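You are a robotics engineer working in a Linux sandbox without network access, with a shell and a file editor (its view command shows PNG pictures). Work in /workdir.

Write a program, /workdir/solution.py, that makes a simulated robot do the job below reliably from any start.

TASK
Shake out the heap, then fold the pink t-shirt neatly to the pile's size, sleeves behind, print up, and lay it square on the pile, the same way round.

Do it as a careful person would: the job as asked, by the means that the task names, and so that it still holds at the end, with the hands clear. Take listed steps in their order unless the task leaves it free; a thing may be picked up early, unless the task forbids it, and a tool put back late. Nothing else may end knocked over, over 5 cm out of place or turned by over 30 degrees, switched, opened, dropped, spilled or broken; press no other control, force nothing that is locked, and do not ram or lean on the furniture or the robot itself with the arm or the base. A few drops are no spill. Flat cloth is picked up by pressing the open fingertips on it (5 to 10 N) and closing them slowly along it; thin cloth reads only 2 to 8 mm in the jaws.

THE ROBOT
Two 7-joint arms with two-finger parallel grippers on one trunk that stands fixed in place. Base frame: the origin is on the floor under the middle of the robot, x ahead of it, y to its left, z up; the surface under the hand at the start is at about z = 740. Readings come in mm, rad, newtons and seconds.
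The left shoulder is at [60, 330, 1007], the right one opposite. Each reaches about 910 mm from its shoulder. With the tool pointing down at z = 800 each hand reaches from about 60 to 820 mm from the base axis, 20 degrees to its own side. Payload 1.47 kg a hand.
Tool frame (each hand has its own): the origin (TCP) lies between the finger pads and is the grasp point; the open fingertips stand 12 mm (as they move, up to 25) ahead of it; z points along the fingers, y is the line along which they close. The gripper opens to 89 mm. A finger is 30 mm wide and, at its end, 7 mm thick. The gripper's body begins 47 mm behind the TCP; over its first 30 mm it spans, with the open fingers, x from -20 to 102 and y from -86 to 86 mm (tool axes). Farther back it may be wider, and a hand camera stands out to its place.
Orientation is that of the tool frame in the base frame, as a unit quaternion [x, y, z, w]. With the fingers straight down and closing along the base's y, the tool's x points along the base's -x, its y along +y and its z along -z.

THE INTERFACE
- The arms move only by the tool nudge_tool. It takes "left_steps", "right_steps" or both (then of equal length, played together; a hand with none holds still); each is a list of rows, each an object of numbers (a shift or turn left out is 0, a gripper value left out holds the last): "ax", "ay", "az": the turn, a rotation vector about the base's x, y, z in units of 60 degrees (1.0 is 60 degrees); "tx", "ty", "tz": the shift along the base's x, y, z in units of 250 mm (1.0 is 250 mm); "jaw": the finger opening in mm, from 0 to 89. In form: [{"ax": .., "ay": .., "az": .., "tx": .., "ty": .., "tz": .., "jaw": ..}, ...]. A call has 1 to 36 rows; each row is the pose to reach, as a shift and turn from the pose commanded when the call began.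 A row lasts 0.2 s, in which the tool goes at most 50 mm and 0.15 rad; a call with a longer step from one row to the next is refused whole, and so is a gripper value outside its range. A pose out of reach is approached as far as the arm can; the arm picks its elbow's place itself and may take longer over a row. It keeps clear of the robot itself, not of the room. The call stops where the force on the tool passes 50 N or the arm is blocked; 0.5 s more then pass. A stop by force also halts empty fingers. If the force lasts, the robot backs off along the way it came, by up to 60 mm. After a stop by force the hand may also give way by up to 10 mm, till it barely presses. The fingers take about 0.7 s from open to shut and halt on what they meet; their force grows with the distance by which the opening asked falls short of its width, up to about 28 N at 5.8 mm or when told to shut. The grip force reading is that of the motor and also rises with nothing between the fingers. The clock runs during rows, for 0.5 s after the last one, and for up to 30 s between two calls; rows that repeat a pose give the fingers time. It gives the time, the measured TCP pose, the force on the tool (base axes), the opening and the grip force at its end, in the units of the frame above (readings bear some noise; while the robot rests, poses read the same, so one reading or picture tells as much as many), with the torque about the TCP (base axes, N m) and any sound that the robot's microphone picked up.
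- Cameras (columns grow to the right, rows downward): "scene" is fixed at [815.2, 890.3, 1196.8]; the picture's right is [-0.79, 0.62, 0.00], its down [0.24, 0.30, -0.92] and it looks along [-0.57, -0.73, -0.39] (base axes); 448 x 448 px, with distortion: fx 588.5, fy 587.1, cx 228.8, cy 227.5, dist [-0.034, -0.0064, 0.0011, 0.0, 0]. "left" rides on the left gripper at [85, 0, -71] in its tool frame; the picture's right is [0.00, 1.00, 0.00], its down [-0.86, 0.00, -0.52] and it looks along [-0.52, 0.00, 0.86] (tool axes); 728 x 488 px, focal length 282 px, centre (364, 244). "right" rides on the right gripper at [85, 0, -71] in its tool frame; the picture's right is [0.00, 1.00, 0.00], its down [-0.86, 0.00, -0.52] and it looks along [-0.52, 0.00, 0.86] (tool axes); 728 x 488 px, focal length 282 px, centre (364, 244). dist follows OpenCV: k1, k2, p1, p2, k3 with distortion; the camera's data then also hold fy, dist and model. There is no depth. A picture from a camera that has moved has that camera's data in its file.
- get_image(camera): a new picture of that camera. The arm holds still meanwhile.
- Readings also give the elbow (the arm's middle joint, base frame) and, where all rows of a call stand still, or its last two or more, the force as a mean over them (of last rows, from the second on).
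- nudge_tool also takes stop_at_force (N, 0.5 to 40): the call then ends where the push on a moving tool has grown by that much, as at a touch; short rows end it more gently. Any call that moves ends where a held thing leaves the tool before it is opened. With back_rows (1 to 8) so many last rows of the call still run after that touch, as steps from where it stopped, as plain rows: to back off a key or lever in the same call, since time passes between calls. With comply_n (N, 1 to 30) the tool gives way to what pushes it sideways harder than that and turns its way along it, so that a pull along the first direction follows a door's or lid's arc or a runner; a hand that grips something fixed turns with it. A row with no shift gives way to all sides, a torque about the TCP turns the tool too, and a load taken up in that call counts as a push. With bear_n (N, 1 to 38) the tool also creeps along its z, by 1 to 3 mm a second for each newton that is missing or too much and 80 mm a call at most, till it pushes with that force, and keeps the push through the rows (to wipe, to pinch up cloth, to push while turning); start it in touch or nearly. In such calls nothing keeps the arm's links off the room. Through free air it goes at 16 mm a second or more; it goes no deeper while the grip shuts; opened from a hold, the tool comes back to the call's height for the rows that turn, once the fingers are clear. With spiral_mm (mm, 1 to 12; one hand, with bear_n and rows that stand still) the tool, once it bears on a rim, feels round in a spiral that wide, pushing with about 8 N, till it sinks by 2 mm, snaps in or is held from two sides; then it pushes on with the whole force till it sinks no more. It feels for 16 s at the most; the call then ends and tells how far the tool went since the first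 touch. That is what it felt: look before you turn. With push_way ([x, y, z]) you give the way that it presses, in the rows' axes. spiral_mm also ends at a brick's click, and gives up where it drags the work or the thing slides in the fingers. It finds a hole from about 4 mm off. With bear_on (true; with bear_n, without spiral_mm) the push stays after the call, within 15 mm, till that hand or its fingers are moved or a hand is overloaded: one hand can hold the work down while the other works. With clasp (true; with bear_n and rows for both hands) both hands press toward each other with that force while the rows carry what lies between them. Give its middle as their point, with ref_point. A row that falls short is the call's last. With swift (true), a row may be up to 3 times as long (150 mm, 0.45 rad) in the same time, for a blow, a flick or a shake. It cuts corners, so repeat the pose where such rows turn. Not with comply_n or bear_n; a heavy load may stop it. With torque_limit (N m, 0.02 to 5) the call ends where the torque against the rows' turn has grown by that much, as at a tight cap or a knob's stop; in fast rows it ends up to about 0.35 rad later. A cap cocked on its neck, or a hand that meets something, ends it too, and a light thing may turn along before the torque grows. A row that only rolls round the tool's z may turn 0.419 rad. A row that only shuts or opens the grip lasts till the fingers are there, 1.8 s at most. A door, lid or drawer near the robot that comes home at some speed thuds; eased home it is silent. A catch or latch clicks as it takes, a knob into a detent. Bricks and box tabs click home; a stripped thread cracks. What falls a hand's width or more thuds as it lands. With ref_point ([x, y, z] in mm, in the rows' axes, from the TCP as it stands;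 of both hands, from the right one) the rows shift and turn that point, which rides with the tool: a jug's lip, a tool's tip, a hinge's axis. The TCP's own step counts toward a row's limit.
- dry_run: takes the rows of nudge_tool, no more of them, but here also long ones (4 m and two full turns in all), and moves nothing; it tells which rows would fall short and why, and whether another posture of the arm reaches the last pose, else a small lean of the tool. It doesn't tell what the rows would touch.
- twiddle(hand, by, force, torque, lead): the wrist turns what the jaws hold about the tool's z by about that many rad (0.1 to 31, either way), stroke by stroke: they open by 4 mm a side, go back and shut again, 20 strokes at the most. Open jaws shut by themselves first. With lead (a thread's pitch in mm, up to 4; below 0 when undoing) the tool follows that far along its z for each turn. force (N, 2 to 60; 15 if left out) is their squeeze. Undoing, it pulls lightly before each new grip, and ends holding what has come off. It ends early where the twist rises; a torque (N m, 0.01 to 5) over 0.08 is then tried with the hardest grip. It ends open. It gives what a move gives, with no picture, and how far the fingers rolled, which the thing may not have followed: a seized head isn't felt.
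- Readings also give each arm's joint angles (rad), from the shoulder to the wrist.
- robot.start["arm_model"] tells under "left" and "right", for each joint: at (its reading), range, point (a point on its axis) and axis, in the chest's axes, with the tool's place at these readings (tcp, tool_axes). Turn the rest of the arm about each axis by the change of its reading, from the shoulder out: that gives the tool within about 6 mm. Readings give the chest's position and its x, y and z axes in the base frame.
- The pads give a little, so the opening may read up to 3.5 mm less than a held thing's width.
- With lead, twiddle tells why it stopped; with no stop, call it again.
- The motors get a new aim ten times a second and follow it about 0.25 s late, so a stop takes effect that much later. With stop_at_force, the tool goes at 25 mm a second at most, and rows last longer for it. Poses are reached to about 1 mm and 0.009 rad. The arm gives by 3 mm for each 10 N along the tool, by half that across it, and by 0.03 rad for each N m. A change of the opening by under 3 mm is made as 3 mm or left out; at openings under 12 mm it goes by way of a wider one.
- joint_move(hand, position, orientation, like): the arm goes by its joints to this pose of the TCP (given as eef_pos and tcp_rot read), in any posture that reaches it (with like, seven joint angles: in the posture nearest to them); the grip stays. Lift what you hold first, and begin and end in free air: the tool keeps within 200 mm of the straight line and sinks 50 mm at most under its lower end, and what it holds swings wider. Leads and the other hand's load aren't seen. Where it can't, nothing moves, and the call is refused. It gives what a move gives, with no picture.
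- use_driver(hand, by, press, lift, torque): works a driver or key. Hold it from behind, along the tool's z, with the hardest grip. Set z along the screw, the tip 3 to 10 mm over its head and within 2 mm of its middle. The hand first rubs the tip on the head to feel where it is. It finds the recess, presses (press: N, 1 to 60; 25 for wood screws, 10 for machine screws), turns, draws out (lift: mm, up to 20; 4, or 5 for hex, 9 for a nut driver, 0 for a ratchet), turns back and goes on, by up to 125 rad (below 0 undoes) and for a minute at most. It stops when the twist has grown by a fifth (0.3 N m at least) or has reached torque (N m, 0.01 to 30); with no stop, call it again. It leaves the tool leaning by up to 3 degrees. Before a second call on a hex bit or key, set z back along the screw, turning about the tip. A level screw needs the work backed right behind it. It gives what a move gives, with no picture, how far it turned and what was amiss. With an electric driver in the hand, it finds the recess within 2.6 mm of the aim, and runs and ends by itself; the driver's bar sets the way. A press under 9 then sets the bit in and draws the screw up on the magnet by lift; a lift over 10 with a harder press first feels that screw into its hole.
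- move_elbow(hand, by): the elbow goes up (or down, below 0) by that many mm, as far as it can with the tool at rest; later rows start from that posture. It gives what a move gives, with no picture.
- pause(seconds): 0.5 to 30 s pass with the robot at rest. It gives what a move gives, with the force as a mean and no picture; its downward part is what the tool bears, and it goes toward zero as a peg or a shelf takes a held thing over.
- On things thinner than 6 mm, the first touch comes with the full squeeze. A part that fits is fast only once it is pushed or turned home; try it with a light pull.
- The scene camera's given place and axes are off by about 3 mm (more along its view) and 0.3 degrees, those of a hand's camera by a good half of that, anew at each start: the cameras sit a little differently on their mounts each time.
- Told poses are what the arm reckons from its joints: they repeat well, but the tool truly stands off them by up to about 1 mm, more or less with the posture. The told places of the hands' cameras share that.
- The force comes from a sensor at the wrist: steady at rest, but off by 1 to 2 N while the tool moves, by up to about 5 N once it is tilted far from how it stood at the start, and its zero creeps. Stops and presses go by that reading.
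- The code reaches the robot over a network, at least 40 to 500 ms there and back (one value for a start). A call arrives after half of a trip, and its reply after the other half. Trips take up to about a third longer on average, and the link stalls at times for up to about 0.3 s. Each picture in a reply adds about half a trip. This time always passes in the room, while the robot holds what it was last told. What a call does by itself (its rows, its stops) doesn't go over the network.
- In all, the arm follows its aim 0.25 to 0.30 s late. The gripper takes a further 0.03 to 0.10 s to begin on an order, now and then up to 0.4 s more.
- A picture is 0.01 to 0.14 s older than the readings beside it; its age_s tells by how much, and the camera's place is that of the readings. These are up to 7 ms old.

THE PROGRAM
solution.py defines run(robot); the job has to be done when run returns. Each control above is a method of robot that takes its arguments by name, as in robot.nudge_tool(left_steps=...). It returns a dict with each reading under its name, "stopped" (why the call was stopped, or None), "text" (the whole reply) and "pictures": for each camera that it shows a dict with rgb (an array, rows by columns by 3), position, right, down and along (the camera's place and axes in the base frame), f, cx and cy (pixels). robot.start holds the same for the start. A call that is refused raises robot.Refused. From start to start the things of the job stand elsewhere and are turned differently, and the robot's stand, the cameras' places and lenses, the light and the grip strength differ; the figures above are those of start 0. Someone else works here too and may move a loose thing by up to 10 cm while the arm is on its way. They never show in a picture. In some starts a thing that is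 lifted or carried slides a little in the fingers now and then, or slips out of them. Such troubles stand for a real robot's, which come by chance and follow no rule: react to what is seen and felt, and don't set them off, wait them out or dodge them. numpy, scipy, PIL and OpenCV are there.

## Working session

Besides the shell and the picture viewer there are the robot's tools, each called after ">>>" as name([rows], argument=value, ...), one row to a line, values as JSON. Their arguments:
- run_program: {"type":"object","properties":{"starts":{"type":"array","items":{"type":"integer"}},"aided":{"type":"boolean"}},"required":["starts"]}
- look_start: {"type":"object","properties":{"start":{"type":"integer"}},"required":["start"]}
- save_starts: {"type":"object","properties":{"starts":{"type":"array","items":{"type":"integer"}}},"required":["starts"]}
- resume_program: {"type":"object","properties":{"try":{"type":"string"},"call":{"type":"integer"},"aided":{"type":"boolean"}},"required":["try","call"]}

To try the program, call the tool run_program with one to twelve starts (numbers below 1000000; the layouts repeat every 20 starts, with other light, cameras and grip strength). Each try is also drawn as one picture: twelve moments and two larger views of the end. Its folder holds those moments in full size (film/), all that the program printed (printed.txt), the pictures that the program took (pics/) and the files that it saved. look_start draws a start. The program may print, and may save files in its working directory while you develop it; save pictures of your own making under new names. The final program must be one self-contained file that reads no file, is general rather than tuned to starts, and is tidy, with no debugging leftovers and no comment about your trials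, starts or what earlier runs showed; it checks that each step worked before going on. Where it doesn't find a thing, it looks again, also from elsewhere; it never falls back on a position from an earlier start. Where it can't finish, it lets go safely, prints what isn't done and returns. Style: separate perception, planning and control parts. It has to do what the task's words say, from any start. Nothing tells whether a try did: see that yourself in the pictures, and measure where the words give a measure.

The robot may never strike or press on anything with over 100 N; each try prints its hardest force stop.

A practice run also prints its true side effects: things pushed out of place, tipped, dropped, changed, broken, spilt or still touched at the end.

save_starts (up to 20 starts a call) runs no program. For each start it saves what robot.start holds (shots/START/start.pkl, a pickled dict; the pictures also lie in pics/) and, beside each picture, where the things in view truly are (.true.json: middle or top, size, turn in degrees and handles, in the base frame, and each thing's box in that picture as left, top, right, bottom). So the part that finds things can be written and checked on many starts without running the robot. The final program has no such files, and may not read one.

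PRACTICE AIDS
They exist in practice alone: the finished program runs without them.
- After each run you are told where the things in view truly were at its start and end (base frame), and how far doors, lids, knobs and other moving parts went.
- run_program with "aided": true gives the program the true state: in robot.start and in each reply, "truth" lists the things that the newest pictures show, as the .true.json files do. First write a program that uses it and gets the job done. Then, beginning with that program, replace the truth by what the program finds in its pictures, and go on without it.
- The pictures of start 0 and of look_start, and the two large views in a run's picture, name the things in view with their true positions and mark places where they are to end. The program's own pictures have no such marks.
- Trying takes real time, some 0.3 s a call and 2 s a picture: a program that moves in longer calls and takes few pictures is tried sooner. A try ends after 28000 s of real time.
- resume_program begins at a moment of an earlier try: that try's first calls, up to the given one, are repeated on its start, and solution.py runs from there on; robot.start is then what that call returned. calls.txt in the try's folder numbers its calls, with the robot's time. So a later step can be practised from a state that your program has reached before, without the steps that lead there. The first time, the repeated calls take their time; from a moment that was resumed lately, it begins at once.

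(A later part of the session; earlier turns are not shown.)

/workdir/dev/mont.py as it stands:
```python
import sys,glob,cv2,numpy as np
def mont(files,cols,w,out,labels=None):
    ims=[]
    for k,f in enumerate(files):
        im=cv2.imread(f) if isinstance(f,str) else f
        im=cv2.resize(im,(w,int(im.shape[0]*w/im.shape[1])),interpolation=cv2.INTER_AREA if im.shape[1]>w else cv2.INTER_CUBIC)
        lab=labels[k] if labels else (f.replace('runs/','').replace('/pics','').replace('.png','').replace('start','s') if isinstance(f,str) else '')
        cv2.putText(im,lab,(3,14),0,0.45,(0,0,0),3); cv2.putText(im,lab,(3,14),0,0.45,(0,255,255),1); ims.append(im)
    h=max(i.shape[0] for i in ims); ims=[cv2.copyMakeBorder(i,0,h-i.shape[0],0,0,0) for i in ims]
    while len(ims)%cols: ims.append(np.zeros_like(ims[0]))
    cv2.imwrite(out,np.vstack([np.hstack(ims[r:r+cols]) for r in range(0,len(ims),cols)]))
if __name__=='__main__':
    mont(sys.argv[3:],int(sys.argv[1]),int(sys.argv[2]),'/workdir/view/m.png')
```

```bash
cd /workdir; cat dev/src/c_planning.py dev/src/d_control.py dev/src/e_job.py dev/src/z_debug.py
```

```text
# ======================================================================================
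# Planning
# ======================================================================================

FINGERTIP = 24.0            # the fingertips' place ahead of the TCP when they are nearly shut
WRIST_TO_TIP = (271.0, 76.0)  # from the wrist's centre: along the tool and across it
EASY_STRETCH = 620.0        # shoulder to wrist; the arm is straight at 649
LEANS = np.arange(0.0, 61.0, 1.0)


def stretches(hand, point, height, toward=None):
    """How far the wrist is from the shoulder at each of LEANS, the fingers leaning toward a bearing."""
    offset = np.asarray(point) - SHOULDER[hand]
    way = unit(bearing(offset) if toward is None else toward)
    sin, cos = np.sin(np.radians(LEANS)), np.cos(np.radians(LEANS))
    along, across = WRIST_TO_TIP
    level = np.linalg.norm(offset - np.outer(along * sin, way), axis=1) - across * cos
    return np.hypot(level, TABLE_Z + height + along * cos - across * sin - SHOULDER_Z)


def least_lean(hand, point, height, toward=None):
    stretch = stretches(hand, point, height, toward)
    return float(LEANS[np.argmax(stretch <= max(EASY_STRETCH, stretch.min()))])


def outward(hand, point):
    return bearing(np.asarray(point) - SHOULDER[hand])


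def right_reaches(point):
    return length(point - SHOULDER["right"]) < 855.0


@dataclass
class Pose:
    """Where a hand's fingertips are, and how the hand stands."""
    point: np.ndarray
    height: float           # above the table
    heading: float          # bearing of the camera's side; the fingers close across it
    lean: np.ndarray        # the way the fingers lean, as long as their angle to the vertical
    jaw: float

    def rotation(self):
        lean = Rotation.from_rotvec([self.lean[1], -self.lean[0], 0.0], degrees=True)
        return lean * Rotation.from_euler("xz", [180.0, self.heading], degrees=True)

    def tcp(self):
        return np.append(self.point, TABLE_Z + self.height) - self.rotation().apply([0, 0, FINGERTIP])

    def toward(self, other, share):
        mine, others = vars(self), vars(other)
        return Pose(**{name: mine[name] + (others[name] - mine[name]) * share for name in mine})

    def raised(self, by):
        return replace(self, height=self.height + by)


def reaching(hand, point, height, heading=None, jaw=0.0):
    """A pose that leans away from the shoulder no more than its reach calls for."""
    out = outward(hand, point)
    heading = out if heading is None else heading
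    return Pose(np.asarray(point, float), height, heading, unit(out) * least_lean(hand, point, height), jaw)


def pinching(hand, point, heading, jaw):
    """A pose on the table with both fingertips level, heading as near as may be to the one asked."""
    out = outward(hand, point)
    turn = wrapped(heading - out)
    if least_lean(hand, point, 60.0) > 0 or abs(turn) > 140:
        turn = (turn + 90) % 180 - 90
    while abs(turn) > 1 and least_lean(hand, point, 60.0, out + turn) > least_lean(hand, point, 60.0) + 6:
        turn -= np.sign(turn)
    lean = least_lean(hand, point, 60.0, out + turn)
    return Pose(np.asarray(point, float), 0.0, out + turn, unit(out + turn) * lean, jaw)


def two_hand_hold(frame, width, height):
    """The right hand at a frame's origin, the left one so far along its second axis."""
    return {"right": reaching("right", frame.origin, height),
            "left": reaching("left", frame.to_table([0, width]), height, frame.way + 90)}


LAY_HEIGHT, LAY_STROKE = 425.0, 430.0


def plan_lay_down(width, table_edge, pile_mask):
    """Where a two-handed lay-down toward the robot ends; the frame points back along the stroke."""
    clearance = ndimage.distance_transform_edt(~pile_mask) * CELL
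    overhang = max(0.0, (460.0 - width) / 2)
    right_rim = np.vstack([np.linspace([0, -overhang], [170, -overhang], 8),
                           np.linspace([170, -overhang + 90], [LAY_STROKE, -overhang + 90], 8)])
    right_rim[:, 1] = np.minimum(right_rim[:, 1], 0)

    def cost(frame):
        cells = to_cells(frame.to_table(right_rim))
        crowding = max(0.0, 45.0 - ndimage.map_coordinates(clearance, cells.T[::-1], order=0).min())
        stretch = max(stretches(hand, frame.to_table([along, side]), height).min()
                      for hand, side in (("right", 0.0), ("left", width))
                      for along, height in ((0.0, 0.0), (LAY_STROKE, LAY_HEIGHT)))
        return max(stretch, EASY_STRETCH) + 3.0 * crowding + 0.2 * abs(frame.way + 15) - 0.01 * frame.origin[1]

    frames = [Frame(np.array([table_edge + 25.0, y]), way)
              for y in np.arange(240.0, 450.0, 10.0) for way in np.arange(-40.0, 1.0, 5.0)]
    return min(frames, key=cost)


# ======================================================================================
# Control
# ======================================================================================

OPEN = 89.0
PINCH_JAW = 40.0
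HELD_OPENING = 1.2      # shut fingers read more than this with cloth between them


class Arms:
    """Moves the hands through poses and keeps their latest readings."""

    def __init__(self, robot):
        self.robot = robot
        self.readings = robot.start
        self.pose = {hand: self._measured(hand) for hand in HANDS}

    def _measured(self, hand):
        rotation = Rotation.from_quat(self.readings[hand + "_tcp_rot"])
        fingers = rotation.apply([0, 0, 1])
        tip = np.array(self.readings[hand + "_eef_pos"]) + FINGERTIP * fingers
        lean = unit(bearing(fingers)) * np.degrees(np.arctan2(length(fingers[:2]), -fingers[2]))
        upright = Rotation.from_rotvec([-lean[1], lean[0], 0.0], degrees=True) * rotation
        out = outward(hand, tip[:2])
        heading = out + wrapped(bearing(upright.apply([1, 0, 0])) - out)
        return Pose(tip[:2], tip[2] - TABLE_Z, heading, lean, self.readings[hand + "_opening"])

    def force(self, hand):
        return np.array(self.readings[hand + "_wrist_force"], float)

    def holds(self, hand):
        return self.pose[hand].jaw == 0 and self.readings[hand + "_opening"] > HELD_OPENING

    def picture(self, hand):
        return self.robot.get_image(camera=hand)["pictures"][hand]

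    def wait(self, seconds):
        self.readings = self.robot.pause(seconds=seconds)

    def move(self, *stations, step=46.0, **options):
        """Goes through stations, each a {hand: Pose}, by rows of at most step mm.

        Returns whether it was stopped; a stop that was not asked for is a Setback.
        """
        rows = self._rows(stations, step, 0.42 if options.get("swift") else 0.14)
        while rows:
            count = min(len(rows), 36)
            while any(abs(row[hand].heading - self.pose[hand].heading) > 150 for row in rows[:count] for hand in row):
                count -= 1
            if self._play(rows[:count], options):
                if "stop_at_force" not in options:
                    raise Setback("a move was stopped: " + str(self.readings["stopped"]))
                return True
            rows = rows[count:]
        return False

    def _rows(self, stations, step, turn):
        now = {hand: self.pose[hand] for hand in HANDS if any(hand in station for station in stations)}
        rows = []
        for station in stations:
            goal = {**now, **station}
            count = 1
            for hand in now:
                angle = np.radians(abs(goal[hand].heading - now[hand].heading)
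                                   + length(goal[hand].lean - now[hand].lean))
                count = max(count, angle / turn, length(goal[hand].tcp() - now[hand].tcp()) / step)
            count = int(np.ceil(count))
            rows += [{hand: now[hand].toward(goal[hand], (k + 1) / count) for hand in now} for k in range(count)]
            now = goal
        return rows

    def _play(self, rows, options):
        steps = {}
        for hand in rows[0]:
            base = self.pose[hand]
            origin, unturn, jaw = base.tcp(), base.rotation().inv(), base.jaw
            steps[hand + "_steps"] = []
            for pose in (row[hand] for row in rows):
                values = np.append((pose.tcp() - origin) / 250.0,
                                   (pose.rotation() * unturn).as_rotvec(degrees=True) / 60.0)
                step = dict(zip(("tx", "ty", "tz", "ax", "ay", "az"), values.tolist()))
                if abs(pose.jaw - jaw) > 1e-6:
                    step["jaw"] = jaw = float(np.clip(pose.jaw, 0.0, OPEN))
                steps[hand + "_steps"].append(step)
        self.readings = self.robot.nudge_tool(**steps, **options)
        stopped = bool(self.readings["stopped"])
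        for hand, goal in rows[-1].items():
            measured = self._measured(hand)
            if stopped or length(measured.tcp() - goal.tcp()) > 12.0:
                stopped = True
                turned = (measured.rotation() * goal.rotation().inv()).magnitude() > 0.03
                goal = replace(measured if turned else goal, point=measured.point, height=measured.height,
                               jaw=goal.jaw if goal.jaw == self.pose[hand].jaw else measured.jaw)
            self.pose[hand] = goal
        return stopped

    def set_jaws(self, hands, jaw):
        self.move({hand: replace(self.pose[hand], jaw=jaw) for hand in hands})

    def pinch(self, poses, clear_height=12.0):
        """Presses the open fingertips on the cloth and shuts them slowly."""
        self.move({hand: pose.raised(clear_height + 0.25 * length(pose.lean)) for hand, pose in poses.items()})
        for hand, pose in poses.items():
            self.move({hand: pose.raised(-12.0)}, stop_at_force=4.0)
        self.move(*[{hand: replace(self.pose[hand].raised(-0.7), jaw=pose.jaw * share) for hand, pose in poses.items()}
                    for share in (0.67, 0.33, 0.0)])

    def pull_taut(self, way, most):
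        """Draws the left hand along a bearing till the cloth between the hands is straight."""
        start = self.pose["left"]
        goal = reaching("left", start.point + unit(way) * most, start.height, start.heading)
        for _ in range(3):
            if not self.move({"left": goal}, stop_at_force=2.5):
                break
            if (self.force("right") - self.force("left"))[:2] @ unit(way) > 2.0:
                break
        return length(self.pose["left"].point - self.pose["right"].point)

    def shake(self, hands, depth, times=2):
        top = {hand: self.pose[hand] for hand in hands}
        low = {hand: pose.raised(-depth) for hand, pose in top.items()}
        self.move(*[low, low, top, top] * times, step=145.0, swift=True)


# ======================================================================================
# The job
# ======================================================================================

RIGHT_PARKED = reaching("right", [400.0, -130.0], 330.0, jaw=OPEN)


class Job:
    def __init__(self, robot):
        self.arms = Arms(robot)
        self.pile_mask = None
        self.table_edge = None

    def look(self, y=480.0):
        pose = Pose(np.array([506.0, y]), 477.0, 0.0, np.array([15.0, 0.0]), OPEN)
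        clear = {hand: replace(self.arms.pose[hand], height=max(self.arms.pose[hand].height, 110.0)) for hand in HANDS}
        self.arms.move(clear, {"left": pose, "right": RIGHT_PARKED})
        view = TableView(self.arms.picture("left"))
        if self.pile_mask is None:
            self.pile_mask, self.table_edge = find_pile_mask(view), view.near_edge()
        return find_shirt(view, self.pile_mask)

    def take(self, poses, clear_height=12.0):
        self.arms.move({hand: pose.raised(90.0) for hand, pose in poses.items()})
        self.arms.pinch(poses, clear_height)
        self.check_hold(poses)

    def check_hold(self, hands):
        if not all(self.arms.holds(hand) for hand in hands):
            raise Setback("the cloth is not in the fingers")

    def let_go(self, hands):
        self.arms.set_jaws(hands, PINCH_JAW)

    def draw_out(self, shirt, tip):
        point = shirt.inward(tip, 10.0)
        self.take({"left": pinching("left", point, bearing(tip - point), PINCH_JAW)}, 25.0)
        arms = self.arms
        end = np.array([self.table_edge + 110.0, 330.0])
        start = end + unit(75) * 450
        arms.move({"left": arms.pose["left"].raised(150.0)}, {"left": reaching("left", [450.0, 500.0], 540.0, 75.0)})
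        self.check_hold(["left"])
        arms.shake(["left"], 130.0)
        arms.move({"left": reaching("left", start, 480.0, 75.0)}, {"left": reaching("left", end, 15.0, 75.0)})
        self.let_go(["left"])

    def shake_out(self, right_point, left_point):
        arms = self.arms
        way = bearing(left_point - right_point)
        width = length(left_point - right_point)
        self.take({"right": pinching("right", right_point, outward("right", right_point), PINCH_JAW),
                   "left": pinching("left", left_point, way, PINCH_JAW)}, 18.0)
        twist = 180.0 * round((arms.pose["left"].heading - way) / 180.0)
        middle = Frame(np.array([400.0, 290.0]), -15.0)

        def hold(frame, width, height):
            poses = two_hand_hold(frame, width, height)
            return {**poses, "left": replace(poses["left"], heading=poses["left"].heading + twist)}

        halfway = Frame((right_point + middle.origin) / 2, (way - 90 + middle.way) / 2)
        arms.move({hand: arms.pose[hand].raised(60.0) for hand in HANDS}, hold(halfway, width, 280.0),
                  hold(middle, width, 490.0))
        self.check_hold(HANDS)
        width = arms.pull_taut(middle.way + 90, 500.0 - width) - 10.0
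        print("width", width)
        arms.move(hold(middle, width, 490.0))
        arms.shake(HANDS, 100.0)
        end = plan_lay_down(width, self.table_edge, self.pile_mask)
        start = Frame(end.to_table([LAY_STROKE, 0.0]), end.way)
        print("lay", end)
        arms.move(hold(start, width, LAY_HEIGHT), hold(start, width, LAY_HEIGHT), hold(end, width, 20.0), step=40.0)
        self.check_hold(HANDS)
        self.let_go(HANDS)
        return end, width

    def recover(self):
        arms = self.arms
        holding = [hand for hand in HANDS if arms.holds(hand)]
        if len(holding) == 2:
            arms.set_jaws(["right"], PINCH_JAW)
            holding = ["left"]
        for hand in holding:
            if arms.pose[hand].height > 60:
                arms.move({hand: reaching(hand, [430.0, 380.0], 30.0, arms.pose[hand].heading)})
        self.let_go(HANDS)

    def run(self):
        last = None
        for k in range(5):
            shirt = self.look()
            frame, fit = match_flat_shape(shirt)
            print("look", k, round(area_of(shirt.mask)), frame, round(fit, 3), area_of(shirt.view.warm_print(shirt.mask)))
            o = shirt.outline
            try:
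                if k == 0:
                    self.draw_out(shirt, o[np.argmax(np.linalg.norm(o - shirt.centre, axis=1))])
                    continue
                if k == 4:
                    break
                zone = o[[right_reaches(p) for p in o]]
                if last is None:
                    d = np.linalg.norm(zone[:, None] - o[None], axis=-1)
                    i, j = np.unravel_index(np.argmax(d), d.shape)
                    a, b = zone[i], o[j]
                elif fit > 0.62:
                    corners = []
                    for side in (1, -1):
                        corners.append(shirt.farthest(frame.way + side * 135))
                    for side in (-1, 1):
                        local = frame.from_table(o)
                        corners.append(shirt.farthest(frame.way + side * 65, o[local[:, 0] > 190]))
                    pairs = [(2, 3), (3, 2), (0, 1), (1, 0), (0, 3), (3, 0), (1, 2), (2, 1)]
                    pairs = [p for p in pairs if right_reaches(corners[p[0]]) and -60 < bearing(corners[p[1]] - corners[p[0]]) < 170]
                    print("corners", np.round(corners).tolist(), pairs[:1])
                    a, b = corners[pairs[0][0]], corners[pairs[0][1]]
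                else:
                    a, b = shirt.farthest(last.way - 120, zone), shirt.farthest(last.way)
                print("pair", a.round(), b.round())
                last, _ = self.shake_out(shirt.inward(a, 10.0), shirt.inward(b, 10.0))
            except Setback as setback:
                print("setback", setback)
                last = None
                self.recover()


def run(robot):
    Job(robot).run()


import sys as _sys, time as _time, traceback as _tb
class _Spy:
    def __init__(s, robot):
        s._r = robot; s.start = robot.start; s.Refused = robot.Refused; s.n = 0; s.t = 0; s.k = 0
    def __getattr__(s, name):
        f = getattr(s._r, name)
        def call(**kw):
            t0 = _time.time(); r = f(**kw); s.n += 1; s.t = r.get('time', s.t)
            who = [fr.name for fr in _tb.extract_stack()[:-1] if fr.filename.endswith('solution.py')]
            who = '/'.join(w for w in who if w not in ('run', '_play', 'move', 'picture', '_run'))
            line = f"#{s.n} t={s.t:.1f} r={_time.time()-t0:.0f} {who}"
            if name == 'get_image':
                c = kw['camera']; p = r['pictures'][c]; s.k += 1
                T = [{k: t[k] for k in ('own_corners', 'neck', 'lies_open', 'top_z')} for t in r.get('truth', []) if 'neck' in t]
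                line += f" PIC{s.k} {c} {T[0] if T else ''}"
            else:
                for h in HANDS:
                    if h + '_steps' in kw or name != 'nudge_tool':
                        line += f" | {h[0].upper()}{len(kw.get(h + '_steps', []))} {[round(v) for v in r[h+'_eef_pos']]} F{r[h+'_wrist_force']} j{r[h+'_opening']} q{[round(v,1) for v in r[h+'_joint angles']]}".replace(', ', ',')
                if r.get('stopped') and 'as much as was asked' not in r['stopped']: line += ' STOP ' + r['stopped'][:150]
                extra = [l[:200] for l in r['text'].split('\n') if l and not l.startswith(('left_', 'right_', 'chest', 'time', 'stopped')) and 'joints allow' not in l]
                if extra: line += ' TEXT ' + str(extra)
            print(line)
            return r
        return call
_run = run
def run(robot):
    real = _sys.stdout; _sys.stdout = open('log.txt', 'w', buffering=1)
    try:
        _run(_Spy(robot))
    except Exception as e:
        _tb.print_exc(file=_sys.stdout); print('CRASH', repr(e)[:100], file=real)
    finally:
        _sys.stdout = real
```

```bash
cd /workdir; for s in 0 1 2 3 4 5 6 7 8 10 12 14; do echo "== $s"; grep -E "^(look|pair|width|corners|setback|lay)|PIC" runs/008_start$s/log.txt | sed -e 's/array//g' -e "s/'own_corners'/oc/" | cut -c1-260; done | head -230 | cut -c1-220 | grep -vE "^lay"; cat dev/td.py
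```

```text
== 0
#3 t=6.7 r=5 look PIC1 left {oc: [[517.0, 361.0, 741.0], [546.0, 286.0, 741.0], [504.0, 313.0, 745.0], [540.0, 450.0, 748.0]], 'neck': [452.0, 316.0, 742.0], 'lies_open': 0.25, 'top_z': 817.0}
look 0 29484 Frame(origin=([285.83328338, 238.59547843]), way=33.0) 0.25 0.0
#13 t=40.6 r=1 look PIC2 left {oc: [[479.0, 484.0, 776.0], [528.0, 548.0, 741.0], [479.0, 566.0, 741.0], [431.0, 325.0, 759.0]], 'neck': [357.0, 487.0, 765.0], 'lies_open': 0.36, 'top_z': 788.0}
look 1 44056 Frame(origin=([323.1528606 , 256.36543096]), way=57.0) 0.373 0.0
pair [410. 268.] [444. 602.]
width 364.75274161435624
#26 t=80.6 r=2 look PIC3 left {oc: [[535.0, 399.0, 752.0], [543.0, 660.0, 742.0], [506.0, 691.0, 747.0], [282.0, 399.0, 739.0]], 'neck': [434.0, 483.0, 742.0], 'lies_open': 0.46, 'top_z': 774.0}
look 2 56624 Frame(origin=([408.3701847, 340.7463754]), way=87.0) 0.479 0.0
pair [287. 354.] [540. 401.]
width 269.57828354373635
#39 t=119.5 r=2 look PIC4 left {oc: [[411.0, 640.0, 753.0], [674.0, 564.0, 747.0], [620.0, 339.0, 747.0], [298.0, 403.0, 747.0]], 'neck': [472.0, 304.0, 742.0], 'lies_open': 0.76, 'top_z': 782.0}
look 3 94056 Frame(origin=([554.10848282, 634.47551057]), way=252.0) 0.781 0.0
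corners [[678.0, 565.0], [409.0, 646.0], [290.0, 407.0], [593.0, 304.0]] [(2, 3)]
pair [290. 407.] [593. 304.]
width 364.0489118565272
#52 t=163.3 r=1 look PIC5 left {oc: [[517.0, 298.0, 742.0], [638.0, 480.0, 742.0], [468.0, 718.0, 747.0], [324.0, 332.0, 748.0]], 'neck': [455.0, 527.0, 746.0], 'lies_open': 0.72, 'top_z': 770.0}
look 4 88324 Frame(origin=([619.94608912, 377.10690262]), way=150.0) 0.712 0.0
== 1
#3 t=6.5 r=4 look PIC1 left {oc: [[538.0, 396.0, 741.0], [536.0, 476.0, 741.0], [567.0, 437.0, 745.0], [488.0, 319.0, 748.0]], 'neck': [615.0, 417.0, 742.0], 'lies_open': 0.25, 'top_z': 817.0}
look 0 30100 Frame(origin=([304.28409099, 218.56032136]), way=27.0) 0.255 0.0
#14 t=41.1 r=2 look PIC2 left {oc: [[480.0, 435.0, 742.0], [428.0, 624.0, 742.0], [504.0, 656.0, 744.0], [452.0, 307.0, 754.0]], 'neck': [366.0, 499.0, 761.0], 'lies_open': 0.41, 'top_z': 781.0}
look 1 49780 Frame(origin=([603.75034996, 558.25060862]), way=207.0) 0.421 2216.0
pair [386. 266.] [518. 658.]
width 435.979182019724
#27 t=85.1 r=2 look PIC3 left {oc: [[533.0, 294.0, 744.0], [636.0, 546.0, 748.0], [415.0, 714.0, 748.0], [340.0, 363.0, 778.0]], 'neck': [432.0, 494.0, 742.0], 'lies_open': 0.66, 'top_z': 778.0}
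look 2 82100 Frame(origin=([623.37692456, 403.85845042]), way=162.0) 0.669 1252.0
corners [[540.0, 289.0], [636.0, 545.0], [417.0, 719.0], [306.0, 303.0]] [(3, 2)]
pair [306. 303.] [417. 719.]
width 427.2861086785728
#40 t=122.2 r=2 look PIC4 left {oc: [[537.0, 283.0, 742.0], [643.0, 535.0, 747.0], [420.0, 710.0, 743.0], [328.0, 346.0, 781.0]], 'neck': [426.0, 484.0, 742.0], 'lies_open': 0.68, 'top_z': 781.0}
look 3 85304 Frame(origin=([623.71978909, 392.43686386]), way=159.0) 0.685 1112.0
corners [[541.0, 274.0], [644.0, 533.0], [424.0, 715.0], [299.0, 301.0]] [(3, 2)]
pair [299. 301.] [424. 715.]
width 436.9545712533782
#53 t=159.6 r=2 look PIC5 left {oc: [[544.0, 294.0, 744.0], [645.0, 548.0, 746.0], [426.0, 717.0, 741.0], [313.0, 339.0, 776.0]], 'neck': [418.0, 497.0, 742.0], 'lies_open': 0.71, 'top_z': 776.0}
look 4 88444 Frame(origin=([630.8484597 , 409.97521108]), way=162.0) 0.708 1200.0
== 2
#3 t=7.0 r=4 look PIC1 left {oc: [[505.0, 377.0, 741.0], [456.0, 313.0, 741.0], [457.0, 362.0, 745.0], [592.0, 404.0, 748.0]], 'neck': [432.0, 409.0, 742.0], 'lies_open': 0.25, 'top_z': 817.0}
look 0 29180 Frame(origin=([270.11322824, 383.91830021]), way=0.0) 0.247 0.0
#13 t=40.4 r=2 look PIC2 left {oc: [[529.0, 463.0, 765.0], [476.0, 522.0, 742.0], [427.0, 634.0, 742.0], [432.0, 303.0, 754.0]], 'neck': [438.0, 494.0, 778.0], 'lies_open': 0.33, 'top_z': 801.0}
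look 1 40176 Frame(origin=([282.81121083, 290.36131556]), way=57.0) 0.34 0.0
pair [380. 272.] [440. 638.]
width 424.254410304819
#26 t=87.3 r=2 look PIC3 left {oc: [[536.0, 257.0, 750.0], [638.0, 521.0, 742.0], [409.0, 696.0, 744.0], [355.0, 283.0, 767.0]], 'neck': [438.0, 474.0, 747.0], 'lies_open': 0.69, 'top_z': 773.0}
look 2 83952 Frame(origin=([628.5328716 , 380.28768298]), way=162.0) 0.683 0.0
corners [[538.0, 259.0], [637.0, 520.0], [417.0, 697.0], [308.0, 284.0]] [(3, 2)]
pair [308. 284.] [417. 697.]
width 424.19175983183277
#39 t=131.2 r=1 look PIC4 left {oc: [[536.0, 262.0, 751.0], [645.0, 523.0, 742.0], [419.0, 710.0, 744.0], [349.0, 282.0, 757.0]], 'neck': [446.0, 482.0, 747.0], 'lies_open': 0.7, 'top_z': 763.0}
look 3 85172 Frame(origin=([630.91425662, 386.52059007]), way=162.0) 0.686 0.0
corners [[537.0, 264.0], [643.0, 522.0], [425.0, 712.0], [296.0, 296.0]] [(3, 2)]
pair [296. 296.] [425. 712.]
width 442.8744815150377
#52 t=171.8 r=1 look PIC5 left {oc: [[544.0, 280.0, 751.0], [649.0, 543.0, 742.0], [424.0, 726.0, 743.0], [351.0, 292.0, 752.0]], 'neck': [450.0, 498.0, 747.0], 'lies_open': 0.71, 'top_z': 765.0}
look 4 85720 Frame(origin=([635.36778901, 401.91252764]), way=162.0) 0.691 0.0
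== 3
#3 t=6.4 r=4 look PIC1 left {oc: [[427.0, 393.0, 742.0], [468.0, 311.0, 755.0], [533.0, 274.0, 750.0], [524.0, 483.0, 741.0]], 'neck': [601.0, 303.0, 753.0], 'lies_open': 0.24, 'top_z': 799.0}
look 0 28736 Frame(origin=([234.74693551, 277.9393177 ]), way=18.0) 0.244 0.0
#13 t=34.7 r=1 look PIC2 left {oc: [[394.0, 457.0, 751.0], [485.0, 439.0, 741.0], [436.0, 537.0, 750.0], [365.0, 307.0, 759.0]], 'neck': [401.0, 500.0, 748.0], 'lies_open': 0.24, 'top_z': 796.0}
look 1 28716 Frame(origin=([229.72563755, 225.4974261 ]), way=45.0) 0.243 556.0
pair [360. 288.] [438. 544.]
width 462.5989973434052
#26 t=80.7 r=2 look PIC3 left {oc: [[577.0, 302.0, 743.0], [667.0, 576.0, 743.0], [431.0, 738.0, 742.0], [298.0, 323.0, 750.0]], 'neck': [424.0, 512.0, 742.0], 'lies_open': 0.77, 'top_z': 766.0}
look 2 92880 Frame(origin=([630.70737163, 441.78527401]), way=162.0) 0.756 1472.0
corners [[578.0, 307.0], [665.0, 574.0], [434.0, 746.0], [290.0, 315.0]] [(3, 2)]
pair [290. 315.] [434. 746.]
width 462.2344530354956
#39 t=117.9 r=1 look PIC4 left {oc: [[588.0, 307.0, 742.0], [667.0, 586.0, 746.0], [439.0, 735.0, 741.0], [310.0, 313.0, 747.0]], 'neck': [440.0, 507.0, 742.0], 'lies_open': 0.75, 'top_z': 763.0}
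look 3 90328 Frame(origin=([642.88361835, 438.01918283]), way=162.0) 0.727 1484.0
corners [[588.0, 311.0], [665.0, 584.0], [434.0, 746.0], [306.0, 308.0]] [(3, 2)]
pair [306. 308.] [434. 746.]
width 462.7546344602452
#52 t=159.0 r=1 look PIC5 left {oc: [[589.0, 307.0, 742.0], [656.0, 591.0, 745.0], [438.0, 720.0, 745.0], [319.0, 294.0, 747.0]], 'neck': [438.0, 496.0, 742.0], 'lies_open': 0.74, 'top_z': 764.0}
look 4 88776 Frame(origin=([640.83598238, 440.42425154]), way=165.0) 0.713 1432.0
== 4
#3 t=6.6 r=3 look PIC1 left {oc: [[537.0, 364.0, 741.0], [616.0, 348.0, 741.0], [571.0, 327.0, 745.0], [474.0, 430.0, 748.0]], 'neck': [540.0, 284.0, 742.0], 'lies_open': 0.25, 'top_z': 817.0}
look 0 29216 Frame(origin=([508.41636339,  99.57267595]), way=87.0) 0.247 0.0
#14 t=38.9 r=1 look PIC2 left {oc: [[503.0, 462.0, 742.0], [459.0, 568.0, 741.0], [422.0, 684.0, 743.0], [437.0, 314.0, 747.0]], 'neck': [482.0, 488.0, 765.0], 'lies_open': 0.34, 'top_z': 787.0}
look 1 41928 Frame(origin=([527.37475762, 628.30562199]), way=237.0) 0.355 0.0
pair [374. 282.] [434. 682.]
width 426.02330686880924
#27 t=74.5 r=2 look PIC3 left {oc: [[532.0, 274.0, 744.0], [636.0, 528.0, 744.0], [410.0, 710.0, 744.0], [367.0, 319.0, 758.0]], 'neck': [446.0, 488.0, 747.0], 'lies_open': 0.68, 'top_z': 768.0}
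look 2 81740 Frame(origin=([613.47082348, 388.57065733]), way=162.0) 0.659 0.0
corners [[533.0, 273.0], [632.0, 527.0], [413.0, 708.0], [300.0, 303.0]] [(3, 2)]
pair [300. 303.] [413. 708.]
width 421.2779320697659
#40 t=113.1 r=2 look PIC4 left {oc: [[535.0, 271.0, 745.0], [639.0, 533.0, 744.0], [417.0, 718.0, 742.0], [356.0, 313.0, 765.0]], 'neck': [446.0, 492.0, 746.0], 'lies_open': 0.69, 'top_z': 770.0}
look 3 83304 Frame(origin=([621.92199126, 396.08972721]), way=162.0) 0.669 0.0
corners [[536.0, 273.0], [636.0, 531.0], [420.0, 715.0], [299.0, 307.0]] [(3, 2)]
pair [299. 307.] [420. 715.]
width 425.9453229017522
#53 t=150.4 r=1 look PIC5 left {oc: [[533.0, 272.0, 747.0], [639.0, 536.0, 743.0], [418.0, 723.0, 742.0], [347.0, 297.0, 759.0]], 'neck': [446.0, 496.0, 746.0], 'lies_open': 0.7, 'top_z': 763.0}
look 4 84236 Frame(origin=([625.83625624, 396.18212562]), way=162.0) 0.675 0.0
== 5
#3 t=6.4 r=3 look PIC1 left {oc: [[514.0, 397.0, 741.0], [437.0, 419.0, 741.0], [483.0, 437.0, 745.0], [572.0, 327.0, 748.0]], 'neck': [517.0, 477.0, 742.0], 'lies_open': 0.24, 'top_z': 817.0}
look 0 29532 Frame(origin=([469.61463985, 106.73947667]), way=72.0) 0.25 0.0
#13 t=36.1 r=2 look PIC2 left {oc: [[477.0, 449.0, 742.0], [453.0, 565.0, 742.0], [423.0, 687.0, 746.0], [431.0, 311.0, 752.0]], 'neck': [491.0, 485.0, 762.0], 'lies_open': 0.34, 'top_z': 786.0}
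look 1 41420 Frame(origin=([521.6976791 , 635.12089156]), way=237.0) 0.351 0.0
pair [370. 286.] [432. 690.]
width 439.2811180217308
#26 t=75.6 r=2 look PIC3 left {oc: [[531.0, 275.0, 742.0], [633.0, 533.0, 743.0], [414.0, 714.0, 745.0], [361.0, 276.0, 749.0]], 'neck': [454.0, 493.0, 746.0], 'lies_open': 0.68, 'top_z': 761.0}
look 2 81968 Frame(origin=([631.04839623, 393.07361503]), way=165.0) 0.657 0.0
corners [[533.0, 278.0], [629.0, 532.0], [418.0, 715.0], [294.0, 305.0]] [(3, 2)]
pair [294. 305.] [418. 715.]
width 435.37076685519753
#39 t=112.6 r=1 look PIC4 left {oc: [[537.0, 273.0, 746.0], [641.0, 538.0, 742.0], [420.0, 723.0, 744.0], [359.0, 282.0, 750.0]], 'neck': [454.0, 496.0, 746.0], 'lies_open': 0.7, 'top_z': 760.0}
look 3 83852 Frame(origin=([634.27334097, 395.85231765]), way=162.0) 0.676 0.0
corners [[536.0, 277.0], [638.0, 537.0], [423.0, 723.0], [296.0, 309.0]] [(3, 2)]
pair [296. 309.] [423. 723.]
width 445.5010624528076
#52 t=150.5 r=1 look PIC5 left {oc: [[536.0, 289.0, 746.0], [645.0, 554.0, 742.0], [427.0, 742.0, 745.0], [354.0, 302.0, 749.0]], 'neck': [453.0, 512.0, 746.0], 'lies_open': 0.7, 'top_z': 760.0}
look 4 84780 Frame(origin=([629.58286098, 415.77573192]), way=162.0) 0.682 0.0
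== 6
#3 t=6.5 r=4 look PIC1 left {oc: [[579.0, 463.0, 742.0], [487.0, 461.0, 755.0], [426.0, 419.0, 750.0], [618.0, 336.0, 741.0]], 'neck': [423.0, 345.0, 753.0], 'lies_open': 0.24, 'top_z': 799.0}
look 0 29516 Frame(origin=([374.62457805, 171.03117497]), way=54.0) 0.25 0.0
#13 t=32.2 r=1 look PIC2 left {oc: [[427.0, 316.0, 753.0], [333.0, 437.0, 742.0], [414.0, 503.0, 741.0], [434.0, 553.0, 745.0]], 'neck': [517.0, 550.0, 756.0], 'lies_open': 0.37, 'top_z': 794.0}
look 1 44856 Frame(origin=([294.31332213, 280.1217096 ]), way=39.0) 0.38 1184.0
pair [360. 266.] [544. 566.]
width 399.103753993101
#26 t=69.2 r=1 look PIC3 left {oc: [[290.0, 383.0, 741.0], [440.0, 351.0, 742.0], [572.0, 625.0, 743.0], [558.0, 521.0, 745.0]], 'neck': [430.0, 711.0, 757.0], 'lies_open': 0.52, 'top_z': 774.0}
look 2 64140 Frame(origin=([419.58964765, 352.59320237]), way=90.0) 0.535 1028.0
pair [276. 356.] [559. 511.]
width 371.7581546017396
#39 t=111.9 r=2 look PIC4 left {oc: [[362.0, 456.0, 741.0], [471.0, 510.0, 742.0], [563.0, 619.0, 741.0], [467.0, 742.0, 752.0]], 'neck': [608.0, 577.0, 750.0], 'lies_open': 0.36, 'top_z': 778.0}
look 3 45364 Frame(origin=([293.58852823, 419.82053177]), way=45.0) 0.384 1380.0
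pair [336. 434.] [632. 545.]
width 387.5880124692252
#52 t=158.4 r=2 look PIC5 left {oc: [[402.0, 369.0, 742.0], [420.0, 455.0, 742.0], [543.0, 579.0, 748.0], [454.0, 489.0, 743.0]], 'neck': [440.0, 697.0, 754.0], 'lies_open': 0.3, 'top_z': 789.0}
look 4 37176 Frame(origin=([418.2412309 , 337.89046697]), way=90.0) 0.315 1132.0
== 7
#3 t=6.5 r=3 look PIC1 left {oc: [[544.0, 373.0, 741.0], [618.0, 405.0, 741.0], [593.0, 363.0, 745.0], [455.0, 392.0, 748.0]], 'neck': [593.0, 310.0, 742.0], 'lies_open': 0.25, 'top_z': 817.0}
look 0 29380 Frame(origin=([295.89775743, 222.99340316]), way=36.0) 0.249 0.0
#13 t=35.9 r=1 look PIC2 left {oc: [[434.0, 550.0, 747.0], [483.0, 716.0, 742.0], [556.0, 687.0, 747.0], [393.0, 384.0, 741.0]], 'neck': [523.0, 501.0, 745.0], 'lies_open': 0.44, 'top_z': 794.0}
look 1 53272 Frame(origin=([288.70466844, 420.20971296]), way=33.0) 0.451 0.0
pair [392. 330.] [480. 716.]
width 434.2865324213494
#26 t=82.0 r=2 look PIC3 left {oc: [[469.0, 489.0, 742.0], [424.0, 732.0, 744.0], [647.0, 540.0, 752.0], [317.0, 309.0, 764.0]], 'neck': [516.0, 346.0, 742.0], 'lies_open': 0.72, 'top_z': 769.0}
look 2 87208 Frame(origin=([309.03750585, 652.55431928]), way=303.0) 0.723 0.0
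corners [[421.0, 732.0], [268.0, 357.0], [300.0, 295.0], [646.0, 546.0]] [(2, 3)]
pair [300. 295.] [646. 546.]
width 447.0952566003998
#39 t=121.9 r=2 look PIC4 left {oc: [[579.0, 329.0, 742.0], [649.0, 592.0, 742.0], [426.0, 709.0, 751.0], [304.0, 300.0, 768.0]], 'neck': [424.0, 481.0, 746.0], 'lies_open': 0.7, 'top_z': 769.0}
look 3 84956 Frame(origin=([626.59850106, 447.71727282]), way=168.0) 0.703 0.0
corners [[575.0, 328.0], [643.0, 590.0], [414.0, 721.0], [278.0, 290.0]] [(3, 2)]
pair [278. 290.] [414. 721.]
width 480.53995304647333
#52 t=161.6 r=2 look PIC5 left {oc: [[578.0, 346.0, 742.0], [660.0, 609.0, 742.0], [443.0, 745.0, 749.0], [325.0, 315.0, 751.0]], 'neck': [440.0, 511.0, 746.0], 'lies_open': 0.7, 'top_z': 766.0}
look 4 84296 Frame(origin=([639.12291869, 463.78776503]), way=165.0) 0.702 0.0
== 8
#3 t=6.5 r=4 look PIC1 left {oc: [[615.0, 338.0, 742.0], [600.0, 429.0, 755.0], [550.0, 484.0, 750.0], [495.0, 282.0, 741.0]], 'neck': [475.0, 476.0, 753.0], 'lies_open': 0.24, 'top_z': 799.0}
look 0 28664 Frame(origin=([504.55721383, 119.17372126]), way=75.0) 0.243 0.0
#13 t=45.4 r=1 look PIC2 left {oc: [[451.0, 581.0, 742.0], [458.0, 610.0, 752.0], [499.0, 439.0, 750.0], [448.0, 468.0, 768.0]], 'neck': [358.0, 265.0, 757.0], 'lies_open': 0.36, 'top_z': 794.0}
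look 1 44180 Frame(origin=([244.03688808, 327.45123648]), way=39.0) 0.374 972.0
pair [354. 264.] [446. 640.]
width 452.1348313517369
#26 t=89.8 r=2 look PIC3 left {oc: [[492.0, 655.0, 744.0], [527.0, 628.0, 743.0], [496.0, 398.0, 741.0], [502.0, 414.0, 751.0]], 'neck': [310.0, 308.0, 760.0], 'lies_open': 0.48, 'top_z': 788.0}
look 2 57024 Frame(origin=([244.7322076 , 420.13362626]), way=27.0) 0.481 676.0
pair [302. 310.] [506. 408.]
width 230.00312039293098
#39 t=137.5 r=1 look PIC4 left {oc: [[608.0, 393.0, 758.0], [643.0, 474.0, 751.0], [392.0, 561.0, 757.0], [369.0, 579.0, 750.0]], 'neck': [282.0, 377.0, 760.0], 'lies_open': 0.39, 'top_z': 788.0}
look 3 46660 Frame(origin=([269.99999602, 417.80175324]), way=15.0) 0.395 728.0
pair [280. 375.] [630. 378.]
width 386.4446958448441
#52 t=176.5 r=1 look PIC5 left {oc: [[439.0, 626.0, 758.0], [462.0, 661.0, 742.0], [422.0, 404.0, 741.0], [472.0, 358.0, 741.0]], 'neck': [314.0, 306.0, 750.0], 'lies_open': 0.42, 'top_z': 780.0}
look 4 51568 Frame(origin=([249.57602342, 383.47778536]), way=30.0) 0.436 1176.0
== 10
#3 t=6.8 r=3 look PIC1 left {oc: [[556.0, 286.0, 742.0], [612.0, 360.0, 755.0], [617.0, 433.0, 750.0], [433.0, 334.0, 741.0]], 'neck': [560.0, 482.0, 753.0], 'lies_open': 0.24, 'top_z': 799.0}
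look 0 28156 Frame(origin=([254.06152541, 353.92101394]), way=3.0) 0.239 0.0
#13 t=38.4 r=2 look PIC2 left {oc: [[462.0, 555.0, 742.0], [460.0, 595.0, 755.0], [511.0, 413.0, 751.0], [482.0, 452.0, 766.0]], 'neck': [383.0, 262.0, 768.0], 'lies_open': 0.38, 'top_z': 784.0}
look 1 46204 Frame(origin=([408.67875091, 253.21704669]), way=78.0) 0.391 1144.0
pair [378. 254.] [438. 634.]
width 434.0330216204292
#26 t=83.9 r=3 look PIC3 left {oc: [[494.0, 635.0, 747.0], [536.0, 608.0, 756.0], [492.0, 350.0, 748.0], [499.0, 388.0, 752.0]], 'neck': [313.0, 295.0, 757.0], 'lies_open': 0.46, 'top_z': 789.0}
look 2 54600 Frame(origin=([242.74698189, 392.49970221]), way=24.0) 0.459 676.0
pair [302. 298.] [503. 360.]
width 223.3970124686566
#39 t=128.5 r=2 look PIC4 left {oc: [[650.0, 453.0, 750.0], [657.0, 472.0, 742.0], [412.0, 598.0, 747.0], [413.0, 614.0, 743.0]], 'neck': [302.0, 412.0, 761.0], 'lies_open': 0.41, 'top_z': 788.0}
look 3 49068 Frame(origin=([656.19521072, 355.98588398]), way=153.0) 0.416 1020.0
pair [292. 415.] [647. 396.]
width 426.52597169499046
#52 t=179.4 r=1 look PIC5 left {oc: [[495.0, 618.0, 742.0], [475.0, 636.0, 742.0], [434.0, 416.0, 741.0], [491.0, 352.0, 747.0]], 'neck': [340.0, 292.0, 747.0], 'lies_open': 0.42, 'top_z': 776.0}
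look 4 49196 Frame(origin=([459.98429458, 329.56942529]), way=114.0) 0.416 744.0
== 12
#3 t=6.8 r=5 look PIC1 left {oc: [[575.0, 465.0, 742.0], [483.0, 459.0, 755.0], [424.0, 414.0, 750.0], [620.0, 341.0, 741.0]], 'neck': [425.0, 339.0, 753.0], 'lies_open': 0.24, 'top_z': 799.0}
look 0 29788 Frame(origin=([509.50557889, 134.76576504]), way=78.0) 0.253 0.0
#13 t=39.7 r=2 look PIC2 left {oc: [[428.0, 320.0, 756.0], [323.0, 418.0, 742.0], [425.0, 505.0, 741.0], [368.0, 564.0, 744.0]], 'neck': [521.0, 567.0, 769.0], 'lies_open': 0.41, 'top_z': 790.0}
look 1 50192 Frame(origin=([440.31387207, 217.31507063]), way=84.0) 0.425 1208.0
pair [358. 266.] [546. 582.]
width 390.11515919763696
#26 t=81.0 r=2 look PIC3 left {oc: [[266.0, 346.0, 760.0], [438.0, 291.0, 742.0], [518.0, 583.0, 741.0], [503.0, 472.0, 743.0]], 'neck': [418.0, 640.0, 772.0], 'lies_open': 0.46, 'top_z': 779.0}
look 2 58524 Frame(origin=([521.17755695, 581.70786126]), way=222.0) 0.493 956.0
pair [280. 289.] [539. 561.]
width 451.3584561236287
#39 t=129.4 r=2 look PIC4 left {oc: [[298.0, 295.0, 745.0], [501.0, 430.0, 752.0], [426.0, 722.0, 760.0], [571.0, 325.0, 745.0]], 'neck': [559.0, 562.0, 743.0], 'lies_open': 0.64, 'top_z': 771.0}
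look 3 78572 Frame(origin=([230.35921687, 413.17313785]), way=21.0) 0.654 0.0
corners [[404.0, 719.0], [285.0, 292.0], [567.0, 315.0], [421.0, 732.0]] [(2, 3)]
pair [567. 315.] [421. 732.]
import sys,glob; sys.path.insert(0,'/workdir/dev')
from util import *
from mont import mont
cols=int(sys.argv[1]); w=int(sys.argv[2]); fs=sys.argv[3:]
kw=dict(x0=250,x1=850,y0=150,y1=800,res=650/w)
ims=[grid(topdown(load(f),745,**kw),**kw)[:,:,::-1].copy() for f in fs]
mont(ims,cols,w,'/workdir/view/m.png',[' '*5+f.replace('runs/','').replace('/pics','').replace('.png','').replace('start','s') for f in fs])
```

```bash
cd /workdir; ls runs/008_start0/pics/; python3 dev/td.py 4 400 $(for s in 0 6 8 12; do ls runs/008_start$s/pics/*_left.png | tail -4; done)
```

```text
000_left.json
000_left.png
000_right.json
000_right.png
000_scene.json
000_scene.png
004_left.json
004_left.png
018_left.json
018_left.png
037_left.json
037_left.png
054_left.json
054_left.png
071_left.json
071_left.png
```

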